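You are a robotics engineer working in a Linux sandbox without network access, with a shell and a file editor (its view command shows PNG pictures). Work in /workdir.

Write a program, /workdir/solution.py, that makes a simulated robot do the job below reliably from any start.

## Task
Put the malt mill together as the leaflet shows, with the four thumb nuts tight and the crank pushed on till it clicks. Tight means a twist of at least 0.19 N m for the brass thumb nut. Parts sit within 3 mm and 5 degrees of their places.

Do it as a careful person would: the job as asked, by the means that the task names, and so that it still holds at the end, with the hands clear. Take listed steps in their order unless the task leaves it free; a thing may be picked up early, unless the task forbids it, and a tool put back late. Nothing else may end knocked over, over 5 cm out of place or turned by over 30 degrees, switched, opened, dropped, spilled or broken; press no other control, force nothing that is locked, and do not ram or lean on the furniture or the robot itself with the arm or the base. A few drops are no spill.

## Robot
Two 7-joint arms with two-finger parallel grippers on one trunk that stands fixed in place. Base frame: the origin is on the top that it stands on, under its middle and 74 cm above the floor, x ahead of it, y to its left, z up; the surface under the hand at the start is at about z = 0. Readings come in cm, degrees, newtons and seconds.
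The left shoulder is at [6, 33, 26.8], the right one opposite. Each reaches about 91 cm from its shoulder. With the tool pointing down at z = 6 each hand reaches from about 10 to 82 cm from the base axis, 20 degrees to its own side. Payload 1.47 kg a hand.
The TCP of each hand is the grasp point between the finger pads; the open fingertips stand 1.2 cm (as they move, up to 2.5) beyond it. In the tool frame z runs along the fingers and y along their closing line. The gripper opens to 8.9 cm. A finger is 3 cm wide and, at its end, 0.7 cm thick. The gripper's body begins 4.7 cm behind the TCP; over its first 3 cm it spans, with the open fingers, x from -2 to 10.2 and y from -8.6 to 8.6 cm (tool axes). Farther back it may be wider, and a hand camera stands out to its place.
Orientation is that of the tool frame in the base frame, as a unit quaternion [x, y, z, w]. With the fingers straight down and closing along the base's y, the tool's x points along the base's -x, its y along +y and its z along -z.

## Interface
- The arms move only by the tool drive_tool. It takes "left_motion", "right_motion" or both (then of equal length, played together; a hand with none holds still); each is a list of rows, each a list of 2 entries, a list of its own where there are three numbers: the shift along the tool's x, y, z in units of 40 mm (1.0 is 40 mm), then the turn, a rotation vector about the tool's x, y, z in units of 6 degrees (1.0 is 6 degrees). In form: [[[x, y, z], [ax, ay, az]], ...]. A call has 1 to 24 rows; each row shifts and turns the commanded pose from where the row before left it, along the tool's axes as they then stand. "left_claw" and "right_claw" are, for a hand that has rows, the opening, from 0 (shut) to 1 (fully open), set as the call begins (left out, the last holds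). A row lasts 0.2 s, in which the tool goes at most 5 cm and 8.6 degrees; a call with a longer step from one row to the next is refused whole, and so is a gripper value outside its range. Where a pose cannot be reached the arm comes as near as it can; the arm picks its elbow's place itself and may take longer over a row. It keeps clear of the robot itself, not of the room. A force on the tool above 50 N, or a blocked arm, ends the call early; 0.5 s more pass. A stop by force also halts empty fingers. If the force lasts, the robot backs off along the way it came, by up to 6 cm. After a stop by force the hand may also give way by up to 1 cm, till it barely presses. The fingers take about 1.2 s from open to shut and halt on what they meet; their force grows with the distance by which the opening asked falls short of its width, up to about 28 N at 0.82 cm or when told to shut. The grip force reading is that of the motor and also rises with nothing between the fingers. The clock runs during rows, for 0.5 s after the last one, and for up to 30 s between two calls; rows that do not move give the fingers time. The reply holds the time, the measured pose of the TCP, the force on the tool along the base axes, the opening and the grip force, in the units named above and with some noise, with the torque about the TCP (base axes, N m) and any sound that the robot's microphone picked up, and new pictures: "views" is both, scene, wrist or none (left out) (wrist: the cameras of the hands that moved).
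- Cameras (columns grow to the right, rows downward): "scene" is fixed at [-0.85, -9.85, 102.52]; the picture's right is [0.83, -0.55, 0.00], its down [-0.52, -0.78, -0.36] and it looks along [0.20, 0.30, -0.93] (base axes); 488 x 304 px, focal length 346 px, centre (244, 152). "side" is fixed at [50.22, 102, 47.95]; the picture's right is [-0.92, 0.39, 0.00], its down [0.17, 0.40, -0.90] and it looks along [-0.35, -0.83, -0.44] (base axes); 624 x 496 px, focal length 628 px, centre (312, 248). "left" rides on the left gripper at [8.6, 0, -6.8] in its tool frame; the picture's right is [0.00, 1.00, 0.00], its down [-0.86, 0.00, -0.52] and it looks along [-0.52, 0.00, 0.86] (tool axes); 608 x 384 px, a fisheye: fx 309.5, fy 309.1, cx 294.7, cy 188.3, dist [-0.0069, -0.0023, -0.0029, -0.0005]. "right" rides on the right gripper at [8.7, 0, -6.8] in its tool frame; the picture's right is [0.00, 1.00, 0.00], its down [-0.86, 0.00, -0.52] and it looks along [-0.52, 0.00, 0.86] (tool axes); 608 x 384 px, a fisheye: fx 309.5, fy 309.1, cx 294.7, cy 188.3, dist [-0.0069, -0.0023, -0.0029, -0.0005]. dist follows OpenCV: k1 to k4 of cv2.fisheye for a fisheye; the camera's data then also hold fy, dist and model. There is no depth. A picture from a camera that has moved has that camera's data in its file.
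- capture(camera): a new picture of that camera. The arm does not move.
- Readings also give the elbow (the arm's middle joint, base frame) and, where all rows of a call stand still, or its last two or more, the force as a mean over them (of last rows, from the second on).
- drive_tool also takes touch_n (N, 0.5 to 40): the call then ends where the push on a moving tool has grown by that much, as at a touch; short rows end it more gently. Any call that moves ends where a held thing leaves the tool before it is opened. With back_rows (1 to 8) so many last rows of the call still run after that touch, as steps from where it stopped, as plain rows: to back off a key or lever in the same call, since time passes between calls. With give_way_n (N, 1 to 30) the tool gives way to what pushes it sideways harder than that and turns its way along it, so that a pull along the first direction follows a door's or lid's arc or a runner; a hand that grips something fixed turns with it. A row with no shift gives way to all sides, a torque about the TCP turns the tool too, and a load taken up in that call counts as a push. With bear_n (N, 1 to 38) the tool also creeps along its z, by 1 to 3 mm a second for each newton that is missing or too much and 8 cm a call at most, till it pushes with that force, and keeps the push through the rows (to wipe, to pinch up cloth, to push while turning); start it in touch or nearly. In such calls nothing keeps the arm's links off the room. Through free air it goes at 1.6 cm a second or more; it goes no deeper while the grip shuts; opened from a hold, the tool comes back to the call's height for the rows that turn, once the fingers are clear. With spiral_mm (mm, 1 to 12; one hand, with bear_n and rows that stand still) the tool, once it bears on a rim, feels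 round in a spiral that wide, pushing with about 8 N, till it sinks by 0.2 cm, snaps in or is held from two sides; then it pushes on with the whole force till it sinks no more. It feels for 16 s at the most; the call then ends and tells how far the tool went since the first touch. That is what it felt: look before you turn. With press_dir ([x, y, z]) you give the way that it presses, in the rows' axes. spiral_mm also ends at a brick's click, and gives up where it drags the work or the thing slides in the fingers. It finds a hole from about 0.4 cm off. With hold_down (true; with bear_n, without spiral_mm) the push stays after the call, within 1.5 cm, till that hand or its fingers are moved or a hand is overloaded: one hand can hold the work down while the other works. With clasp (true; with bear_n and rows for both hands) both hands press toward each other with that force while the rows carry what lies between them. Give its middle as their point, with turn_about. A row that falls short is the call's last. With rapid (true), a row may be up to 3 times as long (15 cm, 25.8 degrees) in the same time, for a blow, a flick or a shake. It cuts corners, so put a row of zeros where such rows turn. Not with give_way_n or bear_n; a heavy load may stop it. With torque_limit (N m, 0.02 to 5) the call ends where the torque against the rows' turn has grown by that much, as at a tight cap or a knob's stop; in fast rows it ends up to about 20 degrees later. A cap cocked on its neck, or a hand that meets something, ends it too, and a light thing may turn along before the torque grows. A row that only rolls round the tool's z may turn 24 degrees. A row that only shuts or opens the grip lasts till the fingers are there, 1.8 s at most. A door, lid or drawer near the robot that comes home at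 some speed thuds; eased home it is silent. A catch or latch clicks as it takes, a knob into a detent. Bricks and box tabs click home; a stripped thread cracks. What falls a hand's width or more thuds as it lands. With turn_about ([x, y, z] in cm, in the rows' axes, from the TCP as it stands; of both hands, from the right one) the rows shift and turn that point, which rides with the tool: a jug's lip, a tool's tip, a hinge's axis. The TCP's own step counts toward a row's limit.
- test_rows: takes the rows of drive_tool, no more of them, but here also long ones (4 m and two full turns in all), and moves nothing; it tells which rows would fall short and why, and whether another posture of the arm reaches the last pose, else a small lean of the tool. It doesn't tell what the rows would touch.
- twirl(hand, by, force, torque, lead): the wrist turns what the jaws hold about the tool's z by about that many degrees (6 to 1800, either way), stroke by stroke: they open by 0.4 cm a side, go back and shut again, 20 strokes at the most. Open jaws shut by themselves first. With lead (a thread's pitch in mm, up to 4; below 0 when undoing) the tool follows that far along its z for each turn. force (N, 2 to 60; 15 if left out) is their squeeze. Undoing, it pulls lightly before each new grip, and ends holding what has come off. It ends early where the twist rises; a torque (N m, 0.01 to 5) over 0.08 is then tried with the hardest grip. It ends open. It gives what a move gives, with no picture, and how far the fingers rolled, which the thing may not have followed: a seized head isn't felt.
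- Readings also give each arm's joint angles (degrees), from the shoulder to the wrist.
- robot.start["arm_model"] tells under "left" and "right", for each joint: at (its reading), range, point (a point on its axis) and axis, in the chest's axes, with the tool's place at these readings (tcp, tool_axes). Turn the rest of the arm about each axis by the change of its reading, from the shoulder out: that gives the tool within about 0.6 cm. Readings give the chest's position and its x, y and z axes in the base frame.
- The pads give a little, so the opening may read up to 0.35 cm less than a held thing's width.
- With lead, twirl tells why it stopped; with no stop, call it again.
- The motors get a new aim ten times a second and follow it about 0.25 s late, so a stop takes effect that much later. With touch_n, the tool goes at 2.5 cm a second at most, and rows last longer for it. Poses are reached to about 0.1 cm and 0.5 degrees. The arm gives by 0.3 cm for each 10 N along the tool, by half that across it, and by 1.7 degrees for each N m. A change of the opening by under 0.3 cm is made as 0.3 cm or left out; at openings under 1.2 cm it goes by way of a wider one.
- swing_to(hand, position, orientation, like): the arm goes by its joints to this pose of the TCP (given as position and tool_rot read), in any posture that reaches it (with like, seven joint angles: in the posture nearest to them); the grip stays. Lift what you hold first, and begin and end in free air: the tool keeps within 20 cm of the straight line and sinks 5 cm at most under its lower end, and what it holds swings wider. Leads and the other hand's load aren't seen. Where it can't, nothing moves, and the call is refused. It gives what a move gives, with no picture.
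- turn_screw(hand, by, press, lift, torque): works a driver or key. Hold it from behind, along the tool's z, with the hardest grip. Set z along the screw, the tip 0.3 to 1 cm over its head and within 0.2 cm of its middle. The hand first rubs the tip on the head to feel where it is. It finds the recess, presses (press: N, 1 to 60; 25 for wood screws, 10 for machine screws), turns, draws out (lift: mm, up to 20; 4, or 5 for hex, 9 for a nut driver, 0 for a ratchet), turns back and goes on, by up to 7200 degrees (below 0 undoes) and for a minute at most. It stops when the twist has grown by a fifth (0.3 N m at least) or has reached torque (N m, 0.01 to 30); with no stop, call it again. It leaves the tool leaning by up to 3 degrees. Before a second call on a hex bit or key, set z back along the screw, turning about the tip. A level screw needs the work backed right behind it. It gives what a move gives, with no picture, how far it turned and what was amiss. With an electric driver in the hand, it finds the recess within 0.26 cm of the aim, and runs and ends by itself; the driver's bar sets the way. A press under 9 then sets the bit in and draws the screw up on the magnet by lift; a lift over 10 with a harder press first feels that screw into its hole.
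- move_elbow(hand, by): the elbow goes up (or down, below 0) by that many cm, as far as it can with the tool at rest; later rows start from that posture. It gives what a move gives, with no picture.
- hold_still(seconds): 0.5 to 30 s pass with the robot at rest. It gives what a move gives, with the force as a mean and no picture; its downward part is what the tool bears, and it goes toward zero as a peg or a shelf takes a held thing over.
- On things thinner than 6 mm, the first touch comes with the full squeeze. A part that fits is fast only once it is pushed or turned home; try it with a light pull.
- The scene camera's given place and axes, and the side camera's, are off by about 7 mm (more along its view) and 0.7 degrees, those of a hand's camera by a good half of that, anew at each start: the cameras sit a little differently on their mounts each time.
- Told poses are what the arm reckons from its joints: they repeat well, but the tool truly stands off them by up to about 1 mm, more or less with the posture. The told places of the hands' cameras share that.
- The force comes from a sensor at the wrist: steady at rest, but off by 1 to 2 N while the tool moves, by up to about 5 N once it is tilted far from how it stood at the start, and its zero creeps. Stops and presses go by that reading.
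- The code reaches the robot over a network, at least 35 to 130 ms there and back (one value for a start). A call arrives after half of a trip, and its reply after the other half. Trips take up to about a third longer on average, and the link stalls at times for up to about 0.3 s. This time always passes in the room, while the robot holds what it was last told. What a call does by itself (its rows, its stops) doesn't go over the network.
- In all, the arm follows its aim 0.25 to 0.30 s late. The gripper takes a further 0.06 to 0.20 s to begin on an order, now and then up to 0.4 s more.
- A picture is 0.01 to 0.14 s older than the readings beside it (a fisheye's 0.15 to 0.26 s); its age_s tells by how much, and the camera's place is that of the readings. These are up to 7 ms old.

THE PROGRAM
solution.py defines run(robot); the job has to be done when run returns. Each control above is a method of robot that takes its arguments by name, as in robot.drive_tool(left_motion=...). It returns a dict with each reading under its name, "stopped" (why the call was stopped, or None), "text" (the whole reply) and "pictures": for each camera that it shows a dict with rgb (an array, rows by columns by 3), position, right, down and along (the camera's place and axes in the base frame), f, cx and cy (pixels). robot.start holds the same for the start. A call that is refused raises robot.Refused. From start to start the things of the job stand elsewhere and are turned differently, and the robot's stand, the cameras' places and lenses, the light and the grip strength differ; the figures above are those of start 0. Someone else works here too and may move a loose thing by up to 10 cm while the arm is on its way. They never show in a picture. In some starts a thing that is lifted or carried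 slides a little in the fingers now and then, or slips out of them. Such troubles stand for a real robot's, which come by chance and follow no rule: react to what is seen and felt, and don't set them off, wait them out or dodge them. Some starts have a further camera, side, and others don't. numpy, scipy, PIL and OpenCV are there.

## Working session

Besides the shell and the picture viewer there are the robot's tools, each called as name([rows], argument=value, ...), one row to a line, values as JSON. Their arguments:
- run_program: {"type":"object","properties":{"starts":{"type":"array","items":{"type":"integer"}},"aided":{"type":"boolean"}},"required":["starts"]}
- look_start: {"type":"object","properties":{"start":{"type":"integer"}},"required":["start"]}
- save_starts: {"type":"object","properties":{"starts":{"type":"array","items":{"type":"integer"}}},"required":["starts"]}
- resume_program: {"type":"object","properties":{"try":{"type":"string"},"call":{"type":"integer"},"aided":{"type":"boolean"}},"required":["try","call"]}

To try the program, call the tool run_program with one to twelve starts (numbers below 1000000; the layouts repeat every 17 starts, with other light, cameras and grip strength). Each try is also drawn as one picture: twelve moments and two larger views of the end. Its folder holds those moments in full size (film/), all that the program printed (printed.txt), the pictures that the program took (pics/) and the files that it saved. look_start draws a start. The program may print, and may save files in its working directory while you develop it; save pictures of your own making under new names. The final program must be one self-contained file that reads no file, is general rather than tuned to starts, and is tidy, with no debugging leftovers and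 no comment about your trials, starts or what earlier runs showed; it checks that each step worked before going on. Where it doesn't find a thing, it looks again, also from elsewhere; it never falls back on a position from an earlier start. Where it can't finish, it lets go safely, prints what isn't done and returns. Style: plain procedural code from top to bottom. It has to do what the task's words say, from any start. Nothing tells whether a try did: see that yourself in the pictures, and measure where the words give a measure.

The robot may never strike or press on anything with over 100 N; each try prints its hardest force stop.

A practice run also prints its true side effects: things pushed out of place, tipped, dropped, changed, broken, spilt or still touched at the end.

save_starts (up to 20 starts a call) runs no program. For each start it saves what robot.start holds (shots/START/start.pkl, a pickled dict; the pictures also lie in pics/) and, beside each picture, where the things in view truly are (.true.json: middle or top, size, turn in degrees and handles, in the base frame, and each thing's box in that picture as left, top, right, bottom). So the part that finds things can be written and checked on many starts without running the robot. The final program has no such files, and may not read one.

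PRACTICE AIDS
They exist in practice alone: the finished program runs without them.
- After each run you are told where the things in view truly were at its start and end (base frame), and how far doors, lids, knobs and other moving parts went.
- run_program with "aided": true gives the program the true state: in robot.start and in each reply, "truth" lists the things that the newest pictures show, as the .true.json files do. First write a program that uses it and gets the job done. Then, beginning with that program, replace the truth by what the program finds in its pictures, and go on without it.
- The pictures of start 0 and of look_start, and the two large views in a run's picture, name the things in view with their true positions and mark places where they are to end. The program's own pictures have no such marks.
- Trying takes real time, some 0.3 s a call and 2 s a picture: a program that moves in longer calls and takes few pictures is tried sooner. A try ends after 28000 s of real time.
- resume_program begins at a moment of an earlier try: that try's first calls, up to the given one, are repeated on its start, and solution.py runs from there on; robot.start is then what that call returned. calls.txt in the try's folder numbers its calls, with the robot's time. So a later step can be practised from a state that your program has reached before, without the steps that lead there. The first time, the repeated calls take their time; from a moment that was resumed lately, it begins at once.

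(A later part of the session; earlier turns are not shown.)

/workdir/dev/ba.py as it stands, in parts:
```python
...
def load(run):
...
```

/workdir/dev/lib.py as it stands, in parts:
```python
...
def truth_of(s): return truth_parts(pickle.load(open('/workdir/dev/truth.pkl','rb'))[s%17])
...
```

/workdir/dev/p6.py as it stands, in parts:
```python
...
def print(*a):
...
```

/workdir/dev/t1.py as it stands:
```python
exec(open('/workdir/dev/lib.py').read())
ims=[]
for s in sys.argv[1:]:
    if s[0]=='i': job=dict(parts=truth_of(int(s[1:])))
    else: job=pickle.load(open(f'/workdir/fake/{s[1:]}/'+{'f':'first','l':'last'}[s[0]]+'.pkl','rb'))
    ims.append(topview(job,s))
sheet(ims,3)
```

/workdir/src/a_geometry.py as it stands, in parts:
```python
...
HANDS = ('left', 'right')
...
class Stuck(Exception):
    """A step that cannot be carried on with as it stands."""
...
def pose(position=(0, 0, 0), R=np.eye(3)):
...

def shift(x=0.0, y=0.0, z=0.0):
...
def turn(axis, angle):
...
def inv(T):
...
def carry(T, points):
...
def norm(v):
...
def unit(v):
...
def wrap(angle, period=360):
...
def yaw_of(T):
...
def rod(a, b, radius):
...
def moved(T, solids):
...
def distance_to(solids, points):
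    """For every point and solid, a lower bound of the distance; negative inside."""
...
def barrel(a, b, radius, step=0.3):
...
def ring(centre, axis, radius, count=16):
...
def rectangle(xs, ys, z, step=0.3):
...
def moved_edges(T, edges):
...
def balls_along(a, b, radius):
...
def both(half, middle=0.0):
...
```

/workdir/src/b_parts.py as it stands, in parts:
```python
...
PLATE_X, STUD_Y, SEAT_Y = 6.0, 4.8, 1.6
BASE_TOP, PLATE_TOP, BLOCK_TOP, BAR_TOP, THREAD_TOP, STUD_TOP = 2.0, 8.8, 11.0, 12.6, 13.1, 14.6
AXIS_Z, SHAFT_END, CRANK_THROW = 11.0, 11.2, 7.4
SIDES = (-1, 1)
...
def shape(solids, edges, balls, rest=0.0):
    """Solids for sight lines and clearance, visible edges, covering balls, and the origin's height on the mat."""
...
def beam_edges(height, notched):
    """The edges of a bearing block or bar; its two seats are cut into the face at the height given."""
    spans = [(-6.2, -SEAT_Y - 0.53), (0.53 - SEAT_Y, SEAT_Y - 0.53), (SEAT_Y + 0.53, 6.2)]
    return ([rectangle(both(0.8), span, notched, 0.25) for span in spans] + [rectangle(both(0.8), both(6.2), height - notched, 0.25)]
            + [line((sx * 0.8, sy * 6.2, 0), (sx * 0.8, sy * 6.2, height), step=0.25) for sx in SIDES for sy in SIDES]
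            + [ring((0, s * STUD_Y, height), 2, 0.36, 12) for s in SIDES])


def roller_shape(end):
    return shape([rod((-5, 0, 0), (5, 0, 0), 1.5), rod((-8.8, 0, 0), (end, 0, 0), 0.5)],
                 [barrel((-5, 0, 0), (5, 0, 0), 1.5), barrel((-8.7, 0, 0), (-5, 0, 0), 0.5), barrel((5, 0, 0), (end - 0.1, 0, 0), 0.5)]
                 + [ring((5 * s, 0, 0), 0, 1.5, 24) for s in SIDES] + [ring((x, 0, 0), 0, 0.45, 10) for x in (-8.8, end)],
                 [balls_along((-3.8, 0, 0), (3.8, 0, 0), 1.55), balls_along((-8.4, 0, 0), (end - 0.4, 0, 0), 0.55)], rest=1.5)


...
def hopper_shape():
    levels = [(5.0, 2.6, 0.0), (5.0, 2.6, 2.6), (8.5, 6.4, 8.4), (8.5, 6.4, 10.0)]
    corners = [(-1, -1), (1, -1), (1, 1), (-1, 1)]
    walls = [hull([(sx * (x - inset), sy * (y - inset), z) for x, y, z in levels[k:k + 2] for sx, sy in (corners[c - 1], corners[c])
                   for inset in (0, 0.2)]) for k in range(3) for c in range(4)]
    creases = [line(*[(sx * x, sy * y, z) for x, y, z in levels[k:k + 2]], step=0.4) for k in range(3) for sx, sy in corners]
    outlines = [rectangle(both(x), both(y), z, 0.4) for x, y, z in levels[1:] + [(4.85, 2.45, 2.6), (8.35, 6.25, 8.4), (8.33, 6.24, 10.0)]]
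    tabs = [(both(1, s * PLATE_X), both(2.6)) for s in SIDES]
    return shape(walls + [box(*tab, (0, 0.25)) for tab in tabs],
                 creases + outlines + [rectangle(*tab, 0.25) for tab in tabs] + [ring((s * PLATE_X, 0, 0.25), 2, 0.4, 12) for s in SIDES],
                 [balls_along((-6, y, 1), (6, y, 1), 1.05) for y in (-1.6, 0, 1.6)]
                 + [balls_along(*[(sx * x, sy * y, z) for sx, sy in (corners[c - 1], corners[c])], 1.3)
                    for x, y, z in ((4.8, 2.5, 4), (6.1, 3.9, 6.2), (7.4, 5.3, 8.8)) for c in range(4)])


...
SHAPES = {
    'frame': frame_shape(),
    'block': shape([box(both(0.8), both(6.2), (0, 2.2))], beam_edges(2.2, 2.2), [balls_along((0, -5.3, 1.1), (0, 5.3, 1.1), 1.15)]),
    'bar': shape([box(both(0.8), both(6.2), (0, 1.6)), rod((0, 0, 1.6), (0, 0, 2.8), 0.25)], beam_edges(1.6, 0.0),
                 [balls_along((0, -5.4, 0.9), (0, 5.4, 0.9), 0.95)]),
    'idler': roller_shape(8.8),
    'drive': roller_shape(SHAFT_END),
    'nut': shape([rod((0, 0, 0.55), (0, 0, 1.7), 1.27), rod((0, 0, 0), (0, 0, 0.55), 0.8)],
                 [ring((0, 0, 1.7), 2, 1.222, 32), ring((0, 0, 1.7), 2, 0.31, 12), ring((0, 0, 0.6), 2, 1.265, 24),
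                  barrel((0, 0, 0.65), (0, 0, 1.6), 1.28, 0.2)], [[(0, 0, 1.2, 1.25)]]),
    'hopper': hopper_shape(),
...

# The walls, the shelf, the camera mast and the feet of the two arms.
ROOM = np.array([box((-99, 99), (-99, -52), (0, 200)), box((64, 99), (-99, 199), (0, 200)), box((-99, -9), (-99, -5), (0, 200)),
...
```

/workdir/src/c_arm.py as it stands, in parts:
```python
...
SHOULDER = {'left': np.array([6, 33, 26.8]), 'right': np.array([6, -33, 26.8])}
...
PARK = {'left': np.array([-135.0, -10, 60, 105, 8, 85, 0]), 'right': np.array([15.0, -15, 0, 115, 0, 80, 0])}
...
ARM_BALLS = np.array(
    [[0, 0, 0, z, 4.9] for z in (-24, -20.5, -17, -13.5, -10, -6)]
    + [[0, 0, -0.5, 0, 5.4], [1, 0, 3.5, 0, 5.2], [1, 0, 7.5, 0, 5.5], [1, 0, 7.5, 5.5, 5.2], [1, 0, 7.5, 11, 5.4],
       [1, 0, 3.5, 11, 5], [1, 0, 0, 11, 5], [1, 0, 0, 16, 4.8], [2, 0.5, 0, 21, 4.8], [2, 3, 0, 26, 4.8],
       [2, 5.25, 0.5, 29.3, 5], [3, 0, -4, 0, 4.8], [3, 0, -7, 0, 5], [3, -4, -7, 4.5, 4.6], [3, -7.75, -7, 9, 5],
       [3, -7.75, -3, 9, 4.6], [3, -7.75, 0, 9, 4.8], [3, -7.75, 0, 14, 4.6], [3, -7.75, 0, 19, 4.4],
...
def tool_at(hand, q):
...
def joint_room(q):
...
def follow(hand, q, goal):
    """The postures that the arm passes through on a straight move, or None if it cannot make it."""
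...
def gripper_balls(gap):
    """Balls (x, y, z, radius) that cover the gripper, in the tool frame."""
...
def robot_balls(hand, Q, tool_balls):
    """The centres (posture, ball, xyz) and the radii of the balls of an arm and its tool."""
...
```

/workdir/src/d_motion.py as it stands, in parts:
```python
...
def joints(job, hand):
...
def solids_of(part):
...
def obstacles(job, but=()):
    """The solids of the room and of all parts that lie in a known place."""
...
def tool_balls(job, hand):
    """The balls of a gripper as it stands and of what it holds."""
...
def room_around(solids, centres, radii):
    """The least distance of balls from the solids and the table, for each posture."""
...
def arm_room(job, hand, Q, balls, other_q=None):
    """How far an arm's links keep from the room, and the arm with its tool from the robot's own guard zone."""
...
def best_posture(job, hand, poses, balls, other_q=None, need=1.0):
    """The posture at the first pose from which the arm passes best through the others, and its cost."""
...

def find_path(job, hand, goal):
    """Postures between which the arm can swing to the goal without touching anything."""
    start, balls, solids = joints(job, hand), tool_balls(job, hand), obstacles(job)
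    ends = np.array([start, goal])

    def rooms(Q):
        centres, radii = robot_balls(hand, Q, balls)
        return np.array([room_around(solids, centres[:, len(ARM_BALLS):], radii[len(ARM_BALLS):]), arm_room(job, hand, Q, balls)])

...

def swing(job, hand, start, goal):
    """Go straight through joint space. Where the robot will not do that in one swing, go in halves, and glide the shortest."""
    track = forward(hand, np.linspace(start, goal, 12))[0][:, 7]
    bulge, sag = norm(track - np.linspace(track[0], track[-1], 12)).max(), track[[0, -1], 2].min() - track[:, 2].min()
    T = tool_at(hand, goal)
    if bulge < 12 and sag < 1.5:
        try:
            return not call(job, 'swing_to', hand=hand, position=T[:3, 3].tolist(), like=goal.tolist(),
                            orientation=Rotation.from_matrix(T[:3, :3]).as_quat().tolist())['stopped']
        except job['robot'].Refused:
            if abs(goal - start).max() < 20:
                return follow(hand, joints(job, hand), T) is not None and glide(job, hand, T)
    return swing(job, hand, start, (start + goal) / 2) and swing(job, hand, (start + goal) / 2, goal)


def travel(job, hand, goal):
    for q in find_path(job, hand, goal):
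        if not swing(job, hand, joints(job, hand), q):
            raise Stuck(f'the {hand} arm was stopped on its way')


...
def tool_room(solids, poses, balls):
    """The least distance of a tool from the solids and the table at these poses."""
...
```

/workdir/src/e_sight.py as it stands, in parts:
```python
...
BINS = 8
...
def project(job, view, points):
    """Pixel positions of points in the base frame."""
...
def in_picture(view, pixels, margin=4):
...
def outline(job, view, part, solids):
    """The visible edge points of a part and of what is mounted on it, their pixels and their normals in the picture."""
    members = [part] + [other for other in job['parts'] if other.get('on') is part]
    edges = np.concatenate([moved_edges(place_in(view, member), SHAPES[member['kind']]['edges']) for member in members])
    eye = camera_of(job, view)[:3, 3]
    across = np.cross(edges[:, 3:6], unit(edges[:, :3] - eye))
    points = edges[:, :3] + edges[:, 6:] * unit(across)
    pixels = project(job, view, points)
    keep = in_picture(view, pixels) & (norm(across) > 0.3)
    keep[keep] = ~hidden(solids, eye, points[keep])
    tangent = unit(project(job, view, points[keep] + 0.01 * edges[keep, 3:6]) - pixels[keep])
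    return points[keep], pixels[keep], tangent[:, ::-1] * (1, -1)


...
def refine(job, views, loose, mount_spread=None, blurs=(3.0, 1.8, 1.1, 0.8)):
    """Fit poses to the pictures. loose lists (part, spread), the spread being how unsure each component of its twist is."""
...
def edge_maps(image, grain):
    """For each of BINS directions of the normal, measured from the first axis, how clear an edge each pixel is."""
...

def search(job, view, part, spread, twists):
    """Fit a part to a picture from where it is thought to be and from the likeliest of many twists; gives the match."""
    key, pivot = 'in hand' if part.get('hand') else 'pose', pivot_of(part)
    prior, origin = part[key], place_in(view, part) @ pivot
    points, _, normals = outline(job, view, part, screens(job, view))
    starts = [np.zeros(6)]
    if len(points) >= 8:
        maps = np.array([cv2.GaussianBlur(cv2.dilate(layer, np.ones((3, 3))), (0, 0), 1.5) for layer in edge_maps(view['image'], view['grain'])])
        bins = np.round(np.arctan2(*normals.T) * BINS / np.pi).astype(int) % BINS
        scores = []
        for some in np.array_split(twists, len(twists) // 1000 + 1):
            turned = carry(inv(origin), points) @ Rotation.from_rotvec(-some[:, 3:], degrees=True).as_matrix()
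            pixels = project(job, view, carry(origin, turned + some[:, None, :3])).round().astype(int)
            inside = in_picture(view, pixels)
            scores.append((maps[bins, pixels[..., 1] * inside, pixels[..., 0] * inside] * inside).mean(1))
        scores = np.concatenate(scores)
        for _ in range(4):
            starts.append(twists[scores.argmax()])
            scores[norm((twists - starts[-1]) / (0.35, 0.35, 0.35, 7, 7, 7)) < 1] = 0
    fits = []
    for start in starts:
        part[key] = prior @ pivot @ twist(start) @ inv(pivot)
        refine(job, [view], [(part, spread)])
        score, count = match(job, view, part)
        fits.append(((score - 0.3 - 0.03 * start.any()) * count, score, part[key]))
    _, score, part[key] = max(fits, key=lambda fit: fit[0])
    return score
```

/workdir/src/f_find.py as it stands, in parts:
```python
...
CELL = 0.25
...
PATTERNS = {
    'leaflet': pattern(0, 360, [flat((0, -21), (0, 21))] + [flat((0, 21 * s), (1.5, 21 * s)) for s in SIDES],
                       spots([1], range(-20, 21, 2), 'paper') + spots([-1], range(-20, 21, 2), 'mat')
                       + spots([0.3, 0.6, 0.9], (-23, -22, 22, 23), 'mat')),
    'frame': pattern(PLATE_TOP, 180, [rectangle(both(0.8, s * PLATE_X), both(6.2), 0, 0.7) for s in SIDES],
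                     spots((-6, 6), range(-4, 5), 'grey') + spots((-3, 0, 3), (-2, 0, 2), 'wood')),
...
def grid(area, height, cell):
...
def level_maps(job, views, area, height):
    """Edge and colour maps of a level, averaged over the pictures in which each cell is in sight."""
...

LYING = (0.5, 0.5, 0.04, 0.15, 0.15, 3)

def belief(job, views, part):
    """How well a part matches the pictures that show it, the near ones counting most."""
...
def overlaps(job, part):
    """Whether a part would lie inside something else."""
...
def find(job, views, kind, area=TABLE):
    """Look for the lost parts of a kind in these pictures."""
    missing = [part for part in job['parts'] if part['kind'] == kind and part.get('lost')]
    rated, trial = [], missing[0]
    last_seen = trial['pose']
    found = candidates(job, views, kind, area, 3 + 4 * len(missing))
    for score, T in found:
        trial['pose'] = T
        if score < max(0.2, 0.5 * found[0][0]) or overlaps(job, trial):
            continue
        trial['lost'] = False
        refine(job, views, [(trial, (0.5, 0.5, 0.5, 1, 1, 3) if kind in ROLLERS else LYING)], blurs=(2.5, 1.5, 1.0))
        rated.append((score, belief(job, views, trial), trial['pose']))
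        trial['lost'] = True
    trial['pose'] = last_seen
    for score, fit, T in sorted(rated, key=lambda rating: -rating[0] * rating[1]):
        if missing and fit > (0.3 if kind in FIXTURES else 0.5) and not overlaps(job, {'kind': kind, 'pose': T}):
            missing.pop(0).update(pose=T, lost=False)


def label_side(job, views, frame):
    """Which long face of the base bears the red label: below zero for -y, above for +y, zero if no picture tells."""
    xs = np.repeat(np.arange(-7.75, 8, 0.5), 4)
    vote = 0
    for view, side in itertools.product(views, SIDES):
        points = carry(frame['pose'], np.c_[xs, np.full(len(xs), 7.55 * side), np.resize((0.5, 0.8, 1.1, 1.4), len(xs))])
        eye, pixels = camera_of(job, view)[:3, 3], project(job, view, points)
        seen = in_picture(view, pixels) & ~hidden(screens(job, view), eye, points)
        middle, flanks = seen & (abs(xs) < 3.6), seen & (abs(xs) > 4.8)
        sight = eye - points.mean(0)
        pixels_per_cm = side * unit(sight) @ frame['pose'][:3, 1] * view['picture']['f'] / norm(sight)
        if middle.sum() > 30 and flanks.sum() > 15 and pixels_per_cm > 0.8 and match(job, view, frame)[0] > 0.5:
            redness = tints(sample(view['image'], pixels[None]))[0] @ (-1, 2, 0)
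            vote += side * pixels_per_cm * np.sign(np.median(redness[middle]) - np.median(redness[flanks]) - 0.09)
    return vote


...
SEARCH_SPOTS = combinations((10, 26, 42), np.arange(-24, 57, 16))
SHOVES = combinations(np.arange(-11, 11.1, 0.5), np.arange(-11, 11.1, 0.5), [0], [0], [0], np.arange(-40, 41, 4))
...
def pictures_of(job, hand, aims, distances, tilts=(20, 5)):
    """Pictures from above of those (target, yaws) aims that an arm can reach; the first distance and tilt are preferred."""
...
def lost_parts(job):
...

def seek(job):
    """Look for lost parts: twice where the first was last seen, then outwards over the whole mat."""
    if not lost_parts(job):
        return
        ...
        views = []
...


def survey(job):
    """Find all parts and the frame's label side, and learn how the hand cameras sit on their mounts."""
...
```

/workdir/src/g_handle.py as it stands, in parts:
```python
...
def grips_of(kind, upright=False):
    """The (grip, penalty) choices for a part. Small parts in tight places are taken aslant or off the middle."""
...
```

View /workdir/v/a.png

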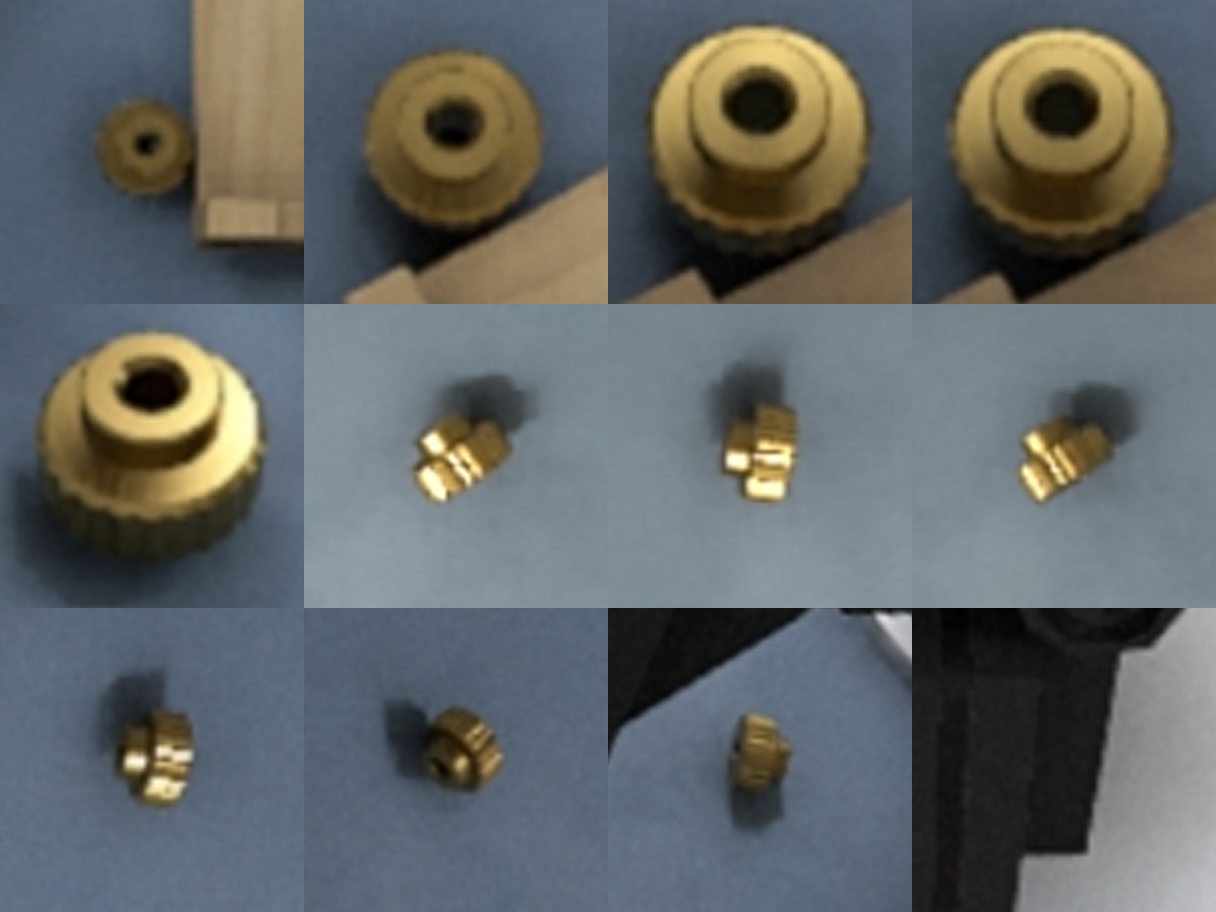

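```bash
cd /workdir
cat > dev/t6.py <<'E'
exec(open('/workdir/dev/lib.py').read())
for s in range(17):
    T={p['kind']:p['pose'] for p in truth_of(s)}
    print(s,*[(k,T[k][:2,3].round().tolist(),round(yaw_of(T[k]))) for k in ('cradle','leaflet','frame')])
job=pickle.load(open(f'/workdir/fake/8/first.pkl','rb'))
job['parts']=[p for p in job['parts'] if p['kind'] in('frame','leaflet')]; fr=job['frame']; lf=job['parts'][1]; lf['pose']=shift(45,18)
job['parts'].append(dict(kind='hopper',on=fr,seat=shift(z=BAR_TOP)))
job['now']['right_joint angles']=PARK['right']; job['now']['right_finger_gap']=3
fingers=gripper_balls(3.5); seat=shift(9.4,-SEAT_Y,AXIS_Z)
for yaw in (-42,-50,-58,-66,-74,-82,-90):
    row=[]
    for x in (26,28,30,32,34):
        fr['pose']=shift(x,18)@turn(2,yaw); r=[]
        for hold,_ in grips_of('crank'):
            poses=[fr['pose']@shift(d)@seat@hold for d in (5.8,0.2)]
            r.append('%4.1f/%3.0f'%(tool_room(obstacles(job),poses,fingers),min(99,best_posture(job,'right',poses,fingers,PARK['left'])[1])))
        row.append(' '.join(r)+' d%4.1f'%distance_to(solids_of(lf),carry(fr['pose'],[(22,6,16)])).min())
    print(yaw,' | '.join(row))
E
python3 dev/t6.py
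```

```text
0 ('cradle', [26.0, -10.0], -101) ('leaflet', [49.0, 22.0], 0) ('frame', [33.0, 17.0], 94)
1 ('cradle', [21.0, -4.0], -77) ('leaflet', [49.0, 21.0], 1) ('frame', [28.0, 21.0], 3)
2 ('cradle', [23.0, -2.0], -85) ('leaflet', [49.0, 26.0], 3) ('frame', [22.0, 28.0], -85)
3 ('cradle', [25.0, -7.0], -88) ('leaflet', [50.0, 22.0], 0) ('frame', [18.0, 19.0], 93)
4 ('cradle', [21.0, -9.0], -80) ('leaflet', [49.0, 22.0], 0) ('frame', [28.0, 20.0], -93)
5 ('cradle', [24.0, -8.0], -77) ('leaflet', [47.0, 16.0], 0) ('frame', [26.0, 13.0], -174)
6 ('cradle', [14.0, -3.0], -83) ('leaflet', [46.0, 24.0], 0) ('frame', [21.0, 25.0], -97)
7 ('cradle', [25.0, 1.0], -89) ('leaflet', [49.0, 27.0], 0) ('frame', [28.0, 27.0], -93)
8 ('cradle', [18.0, 4.0], -90) ('leaflet', [44.0, 27.0], 0) ('frame', [27.0, 27.0], 116)
9 ('cradle', [25.0, -10.0], -91) ('leaflet', [49.0, 24.0], 2) ('frame', [30.0, 18.0], -96)
10 ('cradle', [17.0, -12.0], -89) ('leaflet', [50.0, 14.0], 1) ('frame', [30.0, 17.0], -94)
11 ('cradle', [24.0, -5.0], -75) ('leaflet', [49.0, 22.0], 2) ('frame', [22.0, 23.0], 82)
12 ('cradle', [21.0, -6.0], -92) ('leaflet', [50.0, 22.0], 3) ('frame', [27.0, 18.0], 180)
13 ('cradle', [26.0, -6.0], -99) ('leaflet', [50.0, 23.0], 2) ('frame', [30.0, 13.0], -178)
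14 ('cradle', [25.0, -2.0], -101) ('leaflet', [50.0, 31.0], 0) ('frame', [29.0, 26.0], -87)
15 ('cradle', [19.0, -13.0], -96) ('leaflet', [44.0, 17.0], 0) ('frame', [26.0, 15.0], -91)
16 ('cradle', [24.0, -9.0], -98) ('leaflet', [50.0, 10.0], 1) ('frame', [30.0, 23.0], 13)
-42 -2.3/  9 -1.1/ 17 d 5.9 | -4.1/ 10 -2.9/ 99 d 4.1 | -3.6/ 18 -4.2/ 99 d 2.3 | -4.0/ 99 -4.6/ 99 d 0.5 | -5.7/ 99 -5.8/ 99 d-1.2
-50  0.2/  7  1.1/  9 d 7.4 | -1.5/  8 -0.7/ 13 d 5.6 | -1.5/  9 -2.5/ 21 d 3.8 | -3.2/ 16 -4.1/ 99 d 2.0 | -4.4/ 99 -4.9/ 99 d 0.2
-58  3.1/  6  2.0/  7 d 9.2 |  1.9/  6  1.4/  8 d 7.4 |  0.4/  7 -0.3/  8 d 5.6 | -1.4/  8 -2.1/ 16 d 3.8 | -3.2/ 13 -3.9/ 99 d 2.0
-66  4.4/  5  2.0/  6 d11.2 |  4.1/  5  2.0/  7 d 9.4 |  2.3/  6  1.7/  7 d 7.6 |  0.5/  6 -0.1/  8 d 5.9 | -1.2/  7 -1.9/ 10 d 4.1
-74  4.4/  7  2.0/  8 d13.6 |  4.4/  5  2.0/  6 d11.8 |  4.4/  5  2.0/  6 d10.0 |  2.8/  5  2.0/  7 d 8.2 |  1.0/  6  0.5/  7 d 6.4
-82  4.4/  5  2.0/  6 d16.1 |  4.4/  5  2.0/  6 d14.3 |  4.4/  5  2.0/  7 d12.5 |  4.4/  5  2.0/  7 d10.7 |  3.6/  5  2.0/  7 d 8.9
-90  4.4/  5  2.0/  6 d18.8 |  4.4/  5  2.0/  6 d17.0 |  4.4/  5  2.0/  6 d15.2 |  4.4/  5  2.0/  6 d13.4 |  4.4/  5  2.0/  6 d11.6
```

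```bash
cd /workdir && cp -r src /tmp/src_before_fallen && python3 - <<'E'
def sub(path, old, new, count=1):
    s=open(path).read(); assert old in s, (path, old); open(path,'w').write(s.replace(old,new,count))
B='src/b_parts.py'
sub(B,"""    return ([rectangle(both(0.8), span, notched, 0.25)""","""    arcs = np.concatenate([ring((sx * 0.8, sy * SEAT_Y, notched), 0, 0.53, 14) for sx in SIDES for sy in SIDES])
    return ([rectangle(both(0.8), span, notched, 0.25)""")
sub(B,"""            + [ring((0, s * STUD_Y, height), 2, 0.36, 12) for s in SIDES])""","""            + [ring((0, s * STUD_Y, z), 2, 0.36, 12) for s in SIDES for z in (0, height)] + [arcs[abs(arcs[:, 2] - height / 2) < height / 2]])""")
sub(B,"[balls_along((-3.8, 0, 0), (3.8, 0, 0), 1.55), balls_along((-8.4, 0, 0), (end - 0.4, 0, 0), 0.55)]","[balls_along((-8.4, 0, 0), (end - 0.4, 0, 0), 0.55), balls_along((-3.8, 0, 0), (3.8, 0, 0), 1.55)]")
sub(B,"for x, y, z in levels[1:] + [","for x, y, z in levels + [")
sub(B,"beam_edges(1.6, 0.0),\n","beam_edges(1.6, 0.0) + [barrel((0, 0, 1.6), (0, 0, 2.8), 0.25, 0.2)],\n")
sub(B,"""[rod((0, 0, 0.55), (0, 0, 1.7), 1.27), rod((0, 0, 0), (0, 0, 0.55), 0.8)],""","""[rod((0, 0, 0.55), (0, 0, 1.7), 1.3), rod((0, 0, 0), (0, 0, 0.55), 0.8)],""")
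sub(B,"""barrel((0, 0, 0.65), (0, 0, 1.6), 1.28, 0.2)], [[(0, 0, 1.2, 1.25)]]),""","""barrel((0, 0, 0.65), (0, 0, 1.6), 1.28, 0.2), ring((0, 0, 0), 2, 0.77, 20), ring((0, 0, 0), 2, 0.35, 12),
                  barrel((0, 0, 0.05), (0, 0, 0.46), 0.8, 0.2)], [[(0, 0, 1.2, 1.25)]]),""")
sub(B,"""# The walls, the shelf""","""# The other ways in which a part can come to rest: its name, the turn that lays it so, the spot and the
# width at which it is then gripped (always across y), and how it is to be laid next to get it upright.
FALLEN = {
    'tipped nut': ('nut', turn(1, 50), (0, 0, 1.1), 2.6, 'nut'),
    'nut on its rim': ('nut', turn(1, 90), (0, 0, 1.1), 2.6, 'nut'),
    'overturned nut': ('nut', turn(1, 180), (0, 0, 1.1), 2.6, 'nut on its rim'),
    'block on end': ('block', turn(2, 90) @ turn(0, 90), (0, 3.2, 1.1), 1.6, 'block'),
    'block on its side': ('block', turn(2, 90) @ turn(1, 90), (0, 3.2, 1.1), 2.2, 'block on end'),
    'overturned block': ('block', turn(2, 90) @ turn(1, 180), (0, 3.2, 1.1), 1.6, 'block on end'),
    'bar on end': ('bar', turn(2, 90) @ turn(0, 90), (0, 3.2, 0.8), 1.6, 'bar'),
    'bar on its side': ('bar', turn(2, 90) @ turn(1, 90), (0, 3.6, 0.8), 1.6, 'bar on end'),
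    'hopper on its side': ('hopper', turn(2, 90) @ turn(0, 65.7), (8.4, 0, 9.3), 0.3, 'hopper'),
    'hopper on end': ('hopper', turn(1, 80), (0, 6.3, 9.3), 0.3, 'hopper'),
    'overturned hopper': ('hopper', turn(1, 180), (0, 0, 1.0), 5.2, 'hopper on end'),
    'overturned crank': ('crank', turn(0, 180), None, 2.4, None),
}


def tilted(own, tilt):
    edges = moved_edges(tilt, own['edges'])
    lowest = (edges[:, 2] - abs(edges[:, 6]) * norm(edges[:, 3:5])).min()
    return shape(moved(tilt, own['solids']), [edges], [np.c_[carry(tilt, own['balls'][:, :3]), own['balls'][:, 3]]], -lowest)


SHAPES.update({kind: tilted(SHAPES[name], tilt) for kind, (name, tilt, *_) in FALLEN.items()})

# The walls, the shelf""")

D='src/d_motion.py'
s=open(D).read()
a=s.index('def find_path'); b=s.index('def swing(')
s=s[:a]+'''def find_path(job, hand, goal, margin):
    """Postures between which the arm can swing to the goal and keep this margin from everything, or None."""
    start, balls, solids = joints(job, hand), tool_balls(job, hand), obstacles(job)
    ends = np.array([start, goal])

    def rooms(Q):
        centres, radii = robot_balls(hand, Q, balls)
        return np.array([room_around(solids, centres[:, len(ARM_BALLS):], radii[len(ARM_BALLS):]), arm_room(job, hand, Q, balls)])

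    at_ends = rooms(ends)
    at_ends = at_ends - 0.25 * abs(at_ends) - 0.05

    def free(a, b):
        Q = np.linspace(a, b, int(abs(b - a).max() / 2) + 2)
        need = (at_ends[:, None] + 0.05 * norm(Q[:, None] - ends)).min(-1).clip(None, [[max(margin, 1.5)], [margin]])
        return all((rooms(Q[some]) >= need[:, some]).all() for some in (slice(1, None, 6), slice(None)))

    if free(start, goal):
        return [goal]
    for rise in (6, 12, 20):
        lifted = [follow(hand, q, shift(z=rise) @ tool_at(hand, q)) for q in ends]
        a, b = [q if path is None else path[-1] for q, path in zip(ends, lifted)]
        for path in ([start, a, goal], [start, b, goal], [start, a, b, goal]):
            if all(free(*leg) for leg in zip(path, path[1:])):
                return path[1:]
    trees, random = [[[start]], [[goal]]], np.random.default_rng(int(job['now']['t']))
    for attempt in range(int(1200 / margin)):
        sample = start + (goal - start) * random.random(7) + random.normal(0, 15 + attempt * margin / 15, 7)
        if joint_room(sample) < 10 or tool_at(hand, sample)[2, 2] > -0.3:
            continue
        grown = []
        for tree in trees:
            branch = min(tree, key=lambda path: norm(path[-1] - sample))
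            for q in (sample, branch[-1] + 25 * unit(sample - branch[-1])):
                if joint_room(q) > 5 and free(branch[-1], q):
                    tree.append(branch + [q])
                    grown += [tree[-1]] if q is sample else []
                    break
        if len(grown) == 2:
            rest, path = grown[0] + grown[1][-2::-1], []
            while len(rest) > 1:
                rest = rest[next(k for k in range(len(rest) - 1, 0, -1) if k == 1 or free(rest[0], rest[k])):]
                path.append(rest[0])
            return path
    return None


'''+s[b:]
s=s.replace('''    for q in find_path(job, hand, goal):
        if not swing''','''    path = find_path(job, hand, goal, 3.0) or find_path(job, hand, goal, 1.8) or find_path(job, hand, goal, 0.8)
    if not path:
        raise Stuck(f'no free way for the {hand} arm')
    for q in path:
        if not swing''')
open(D,'w').write(s)

S='src/e_sight.py'
sub(S,'''def search(job, view, part, spread, twists):''','''def edge_scores(job, view, outlines, normals):
    """Roughly how well each of many outlines, all with about these normals, lies on the edges of a picture."""
    if 'edges' not in view:
        view['edges'] = np.array([cv2.GaussianBlur(cv2.dilate(layer, np.ones((3, 3))), (0, 0), 1.5) for layer in edge_maps(view['image'], view['grain'])])
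    pixels = project(job, view, outlines).round().astype(int)
    inside, bins = in_picture(view, pixels), np.round(np.arctan2(*normals.T) * BINS / np.pi).astype(int) % BINS
    return (view['edges'][bins, pixels[..., 1] * inside, pixels[..., 0] * inside] * inside).sum(1) / max(len(bins), 1)


def search(job, view, part, spread, twists):''')
s=open(S).read()
a=s.index("        maps = np.array([cv2.GaussianBlur(cv2.dilate"); b=s.index("        scores = np.concatenate(scores)")
s=s[:a]+'''        scores = []
        for some in np.array_split(twists, len(twists) // 1000 + 1):
            turned = carry(inv(origin), points) @ Rotation.from_rotvec(-some[:, 3:], degrees=True).as_matrix()
            scores.append(edge_scores(job, view, carry(origin, turned + some[:, None, :3]), normals))
'''+s[b:]
open(S,'w').write(s)
sub(S,"    return points[keep], pixels[keep], tangent[:, ::-1] * (1, -1)","    return points[keep], pixels[keep], tangent[:, ::-1] * (1, -1)")

F='src/f_find.py'
sub(F,'''def label_side(''','''def identify(job, views, part, area):
    """Look for a part in an area, whichever way up it lies; gives the match, and leaves the part in its likeliest pose."""
    name = part['name']
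    fits = [(0, name, part['pose'])]
    for kind in [name] + [kind for kind in FALLEN if FALLEN[kind][0] == name]:
        mark = SHAPES[kind]['balls'][-1, :3]
        height = mark[2] + SHAPES[kind]['rest']
        spots = grid(area, height, CELL)[level_maps(job, views, area, height)[PATTERNS[name]['colours'][0][2]] > 0.4]
        spots = np.random.default_rng(0).permutation(spots[spots[:, 1] < job['mat end'] + 3])[:1500]
        if not len(spots):
            continue
        middle, rated = np.median(spots, 0), []
        for yaw in range(0, 1 if kind in ('nut', 'overturned nut') else 360, 10 if name == 'nut' else 5):
            part.update(kind=kind, pose=shift(*middle) @ turn(2, yaw) @ shift(*-mark))
            scores = 0
            for view in views:
                points, _, normals = outline(job, view, part, solids_of(part))
                some = slice(None, None, len(points) // 120 + 1)
                scores = scores + edge_scores(job, view, points[some] + (spots - middle)[:, None], normals[some])
            rated.append((scores.max(), yaw, shift(*spots[scores.argmax()] - middle) @ part['pose']))
        while rated:
            _, best_yaw, T = max(rated)
            part.update(pose=T, lost=False)
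            refine(job, views, [(part, DROPPED)])
            fits.append((belief(job, views, part) * (not overlaps(job, part)), kind, part['pose']))
            part['lost'] = True
            rated = [rating for rating in rated if abs(wrap(rating[1] - best_yaw)) > 60]
    score, part['kind'], part['pose'] = max(fits, key=lambda fit: fit[0])
    return score


def label_side(''')
sub(F,"LYING = (0.5, 0.5, 0.04, 0.15, 0.15, 3)","LYING, DROPPED = (0.5, 0.5, 0.04, 0.15, 0.15, 3), (0.5, 0.5, 0.25, 2, 2, 4)")
sub(F,"""    missing = [part for part in job['parts'] if part['kind'] == kind and part.get('lost')]""","""    missing = [part for part in job['parts'] if part['kind'] == kind and part.get('lost')]""")
s=open(F).read()
a=s.index("def seek(job):"); b=s.index("def survey(job):")
s=s[:a]+'''def pictures_of_spot(job, spot, sides, distances):
    """Pictures of a spot from these sides, each taken by the handier arm that can take it."""
    views = []
    for side in sides:
        for hand in sorted(HANDS, key=lambda hand: abs(norm(SHOULDER[hand][:2] - spot[:2]) - 35)):
            taken = pictures_of(job, hand, [(spot, side + np.arange(0, 180, 45))], distances)
            views += taken
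            if taken:
                break
    return views


def seek(job):
    """Look for lost parts: twice where the first was last seen, then outwards over the whole mat."""
    if not lost_parts(job):
        return
    last, frame = lost_parts(job)[0]['pose'][:2, 3], job['frame']
    for k, spot in enumerate([last, last, *sorted(SEARCH_SPOTS, key=lambda spot: norm(spot - last))]):
        for view, part in itertools.product(pictures_of_spot(job, np.r_[spot, 0], [180 * k], (34, 42)), lost_parts(job)):
            before = part['pose']
            if part is frame:
                frame['lost'] = False
                frame['lost'] = search(job, view, frame, LYING, SHOVES) < 0.55
            elif identify(job, [view], part, spot + np.array([[-16], [16]])) > 0.45:
                middle = carry(part['pose'], SHAPES[part['kind']]['balls'][:, :3].mean(0))
                part['lost'] = False
                close = pictures_of_spot(job, middle, (0, 180), (30, 36) if part['name'] == 'hopper' else (21, 27, 33))
                part['lost'] = True
                reach = 3 if part['name'] == 'nut' else 12
                part['lost'] = identify(job, close or [view], part, middle[:2] + np.array([[-reach], [reach]])) < 0.5
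            if part['lost']:
                part.update(kind=part['name'], pose=before)
        if not lost_parts(job):
            return


'''+s[b:]
open(F,'w').write(s)
E
grep -n "def find\b\|def find(" -A3 src/f_find.py | head
```

```text
145:def find(job, views, kind, area=TABLE):
146-    """Look for the lost parts of a kind in these pictures."""
147-    missing = [part for part in job['parts'] if part['kind'] == kind and part.get('lost')]
148-    rated, trial = [], missing[0]
```

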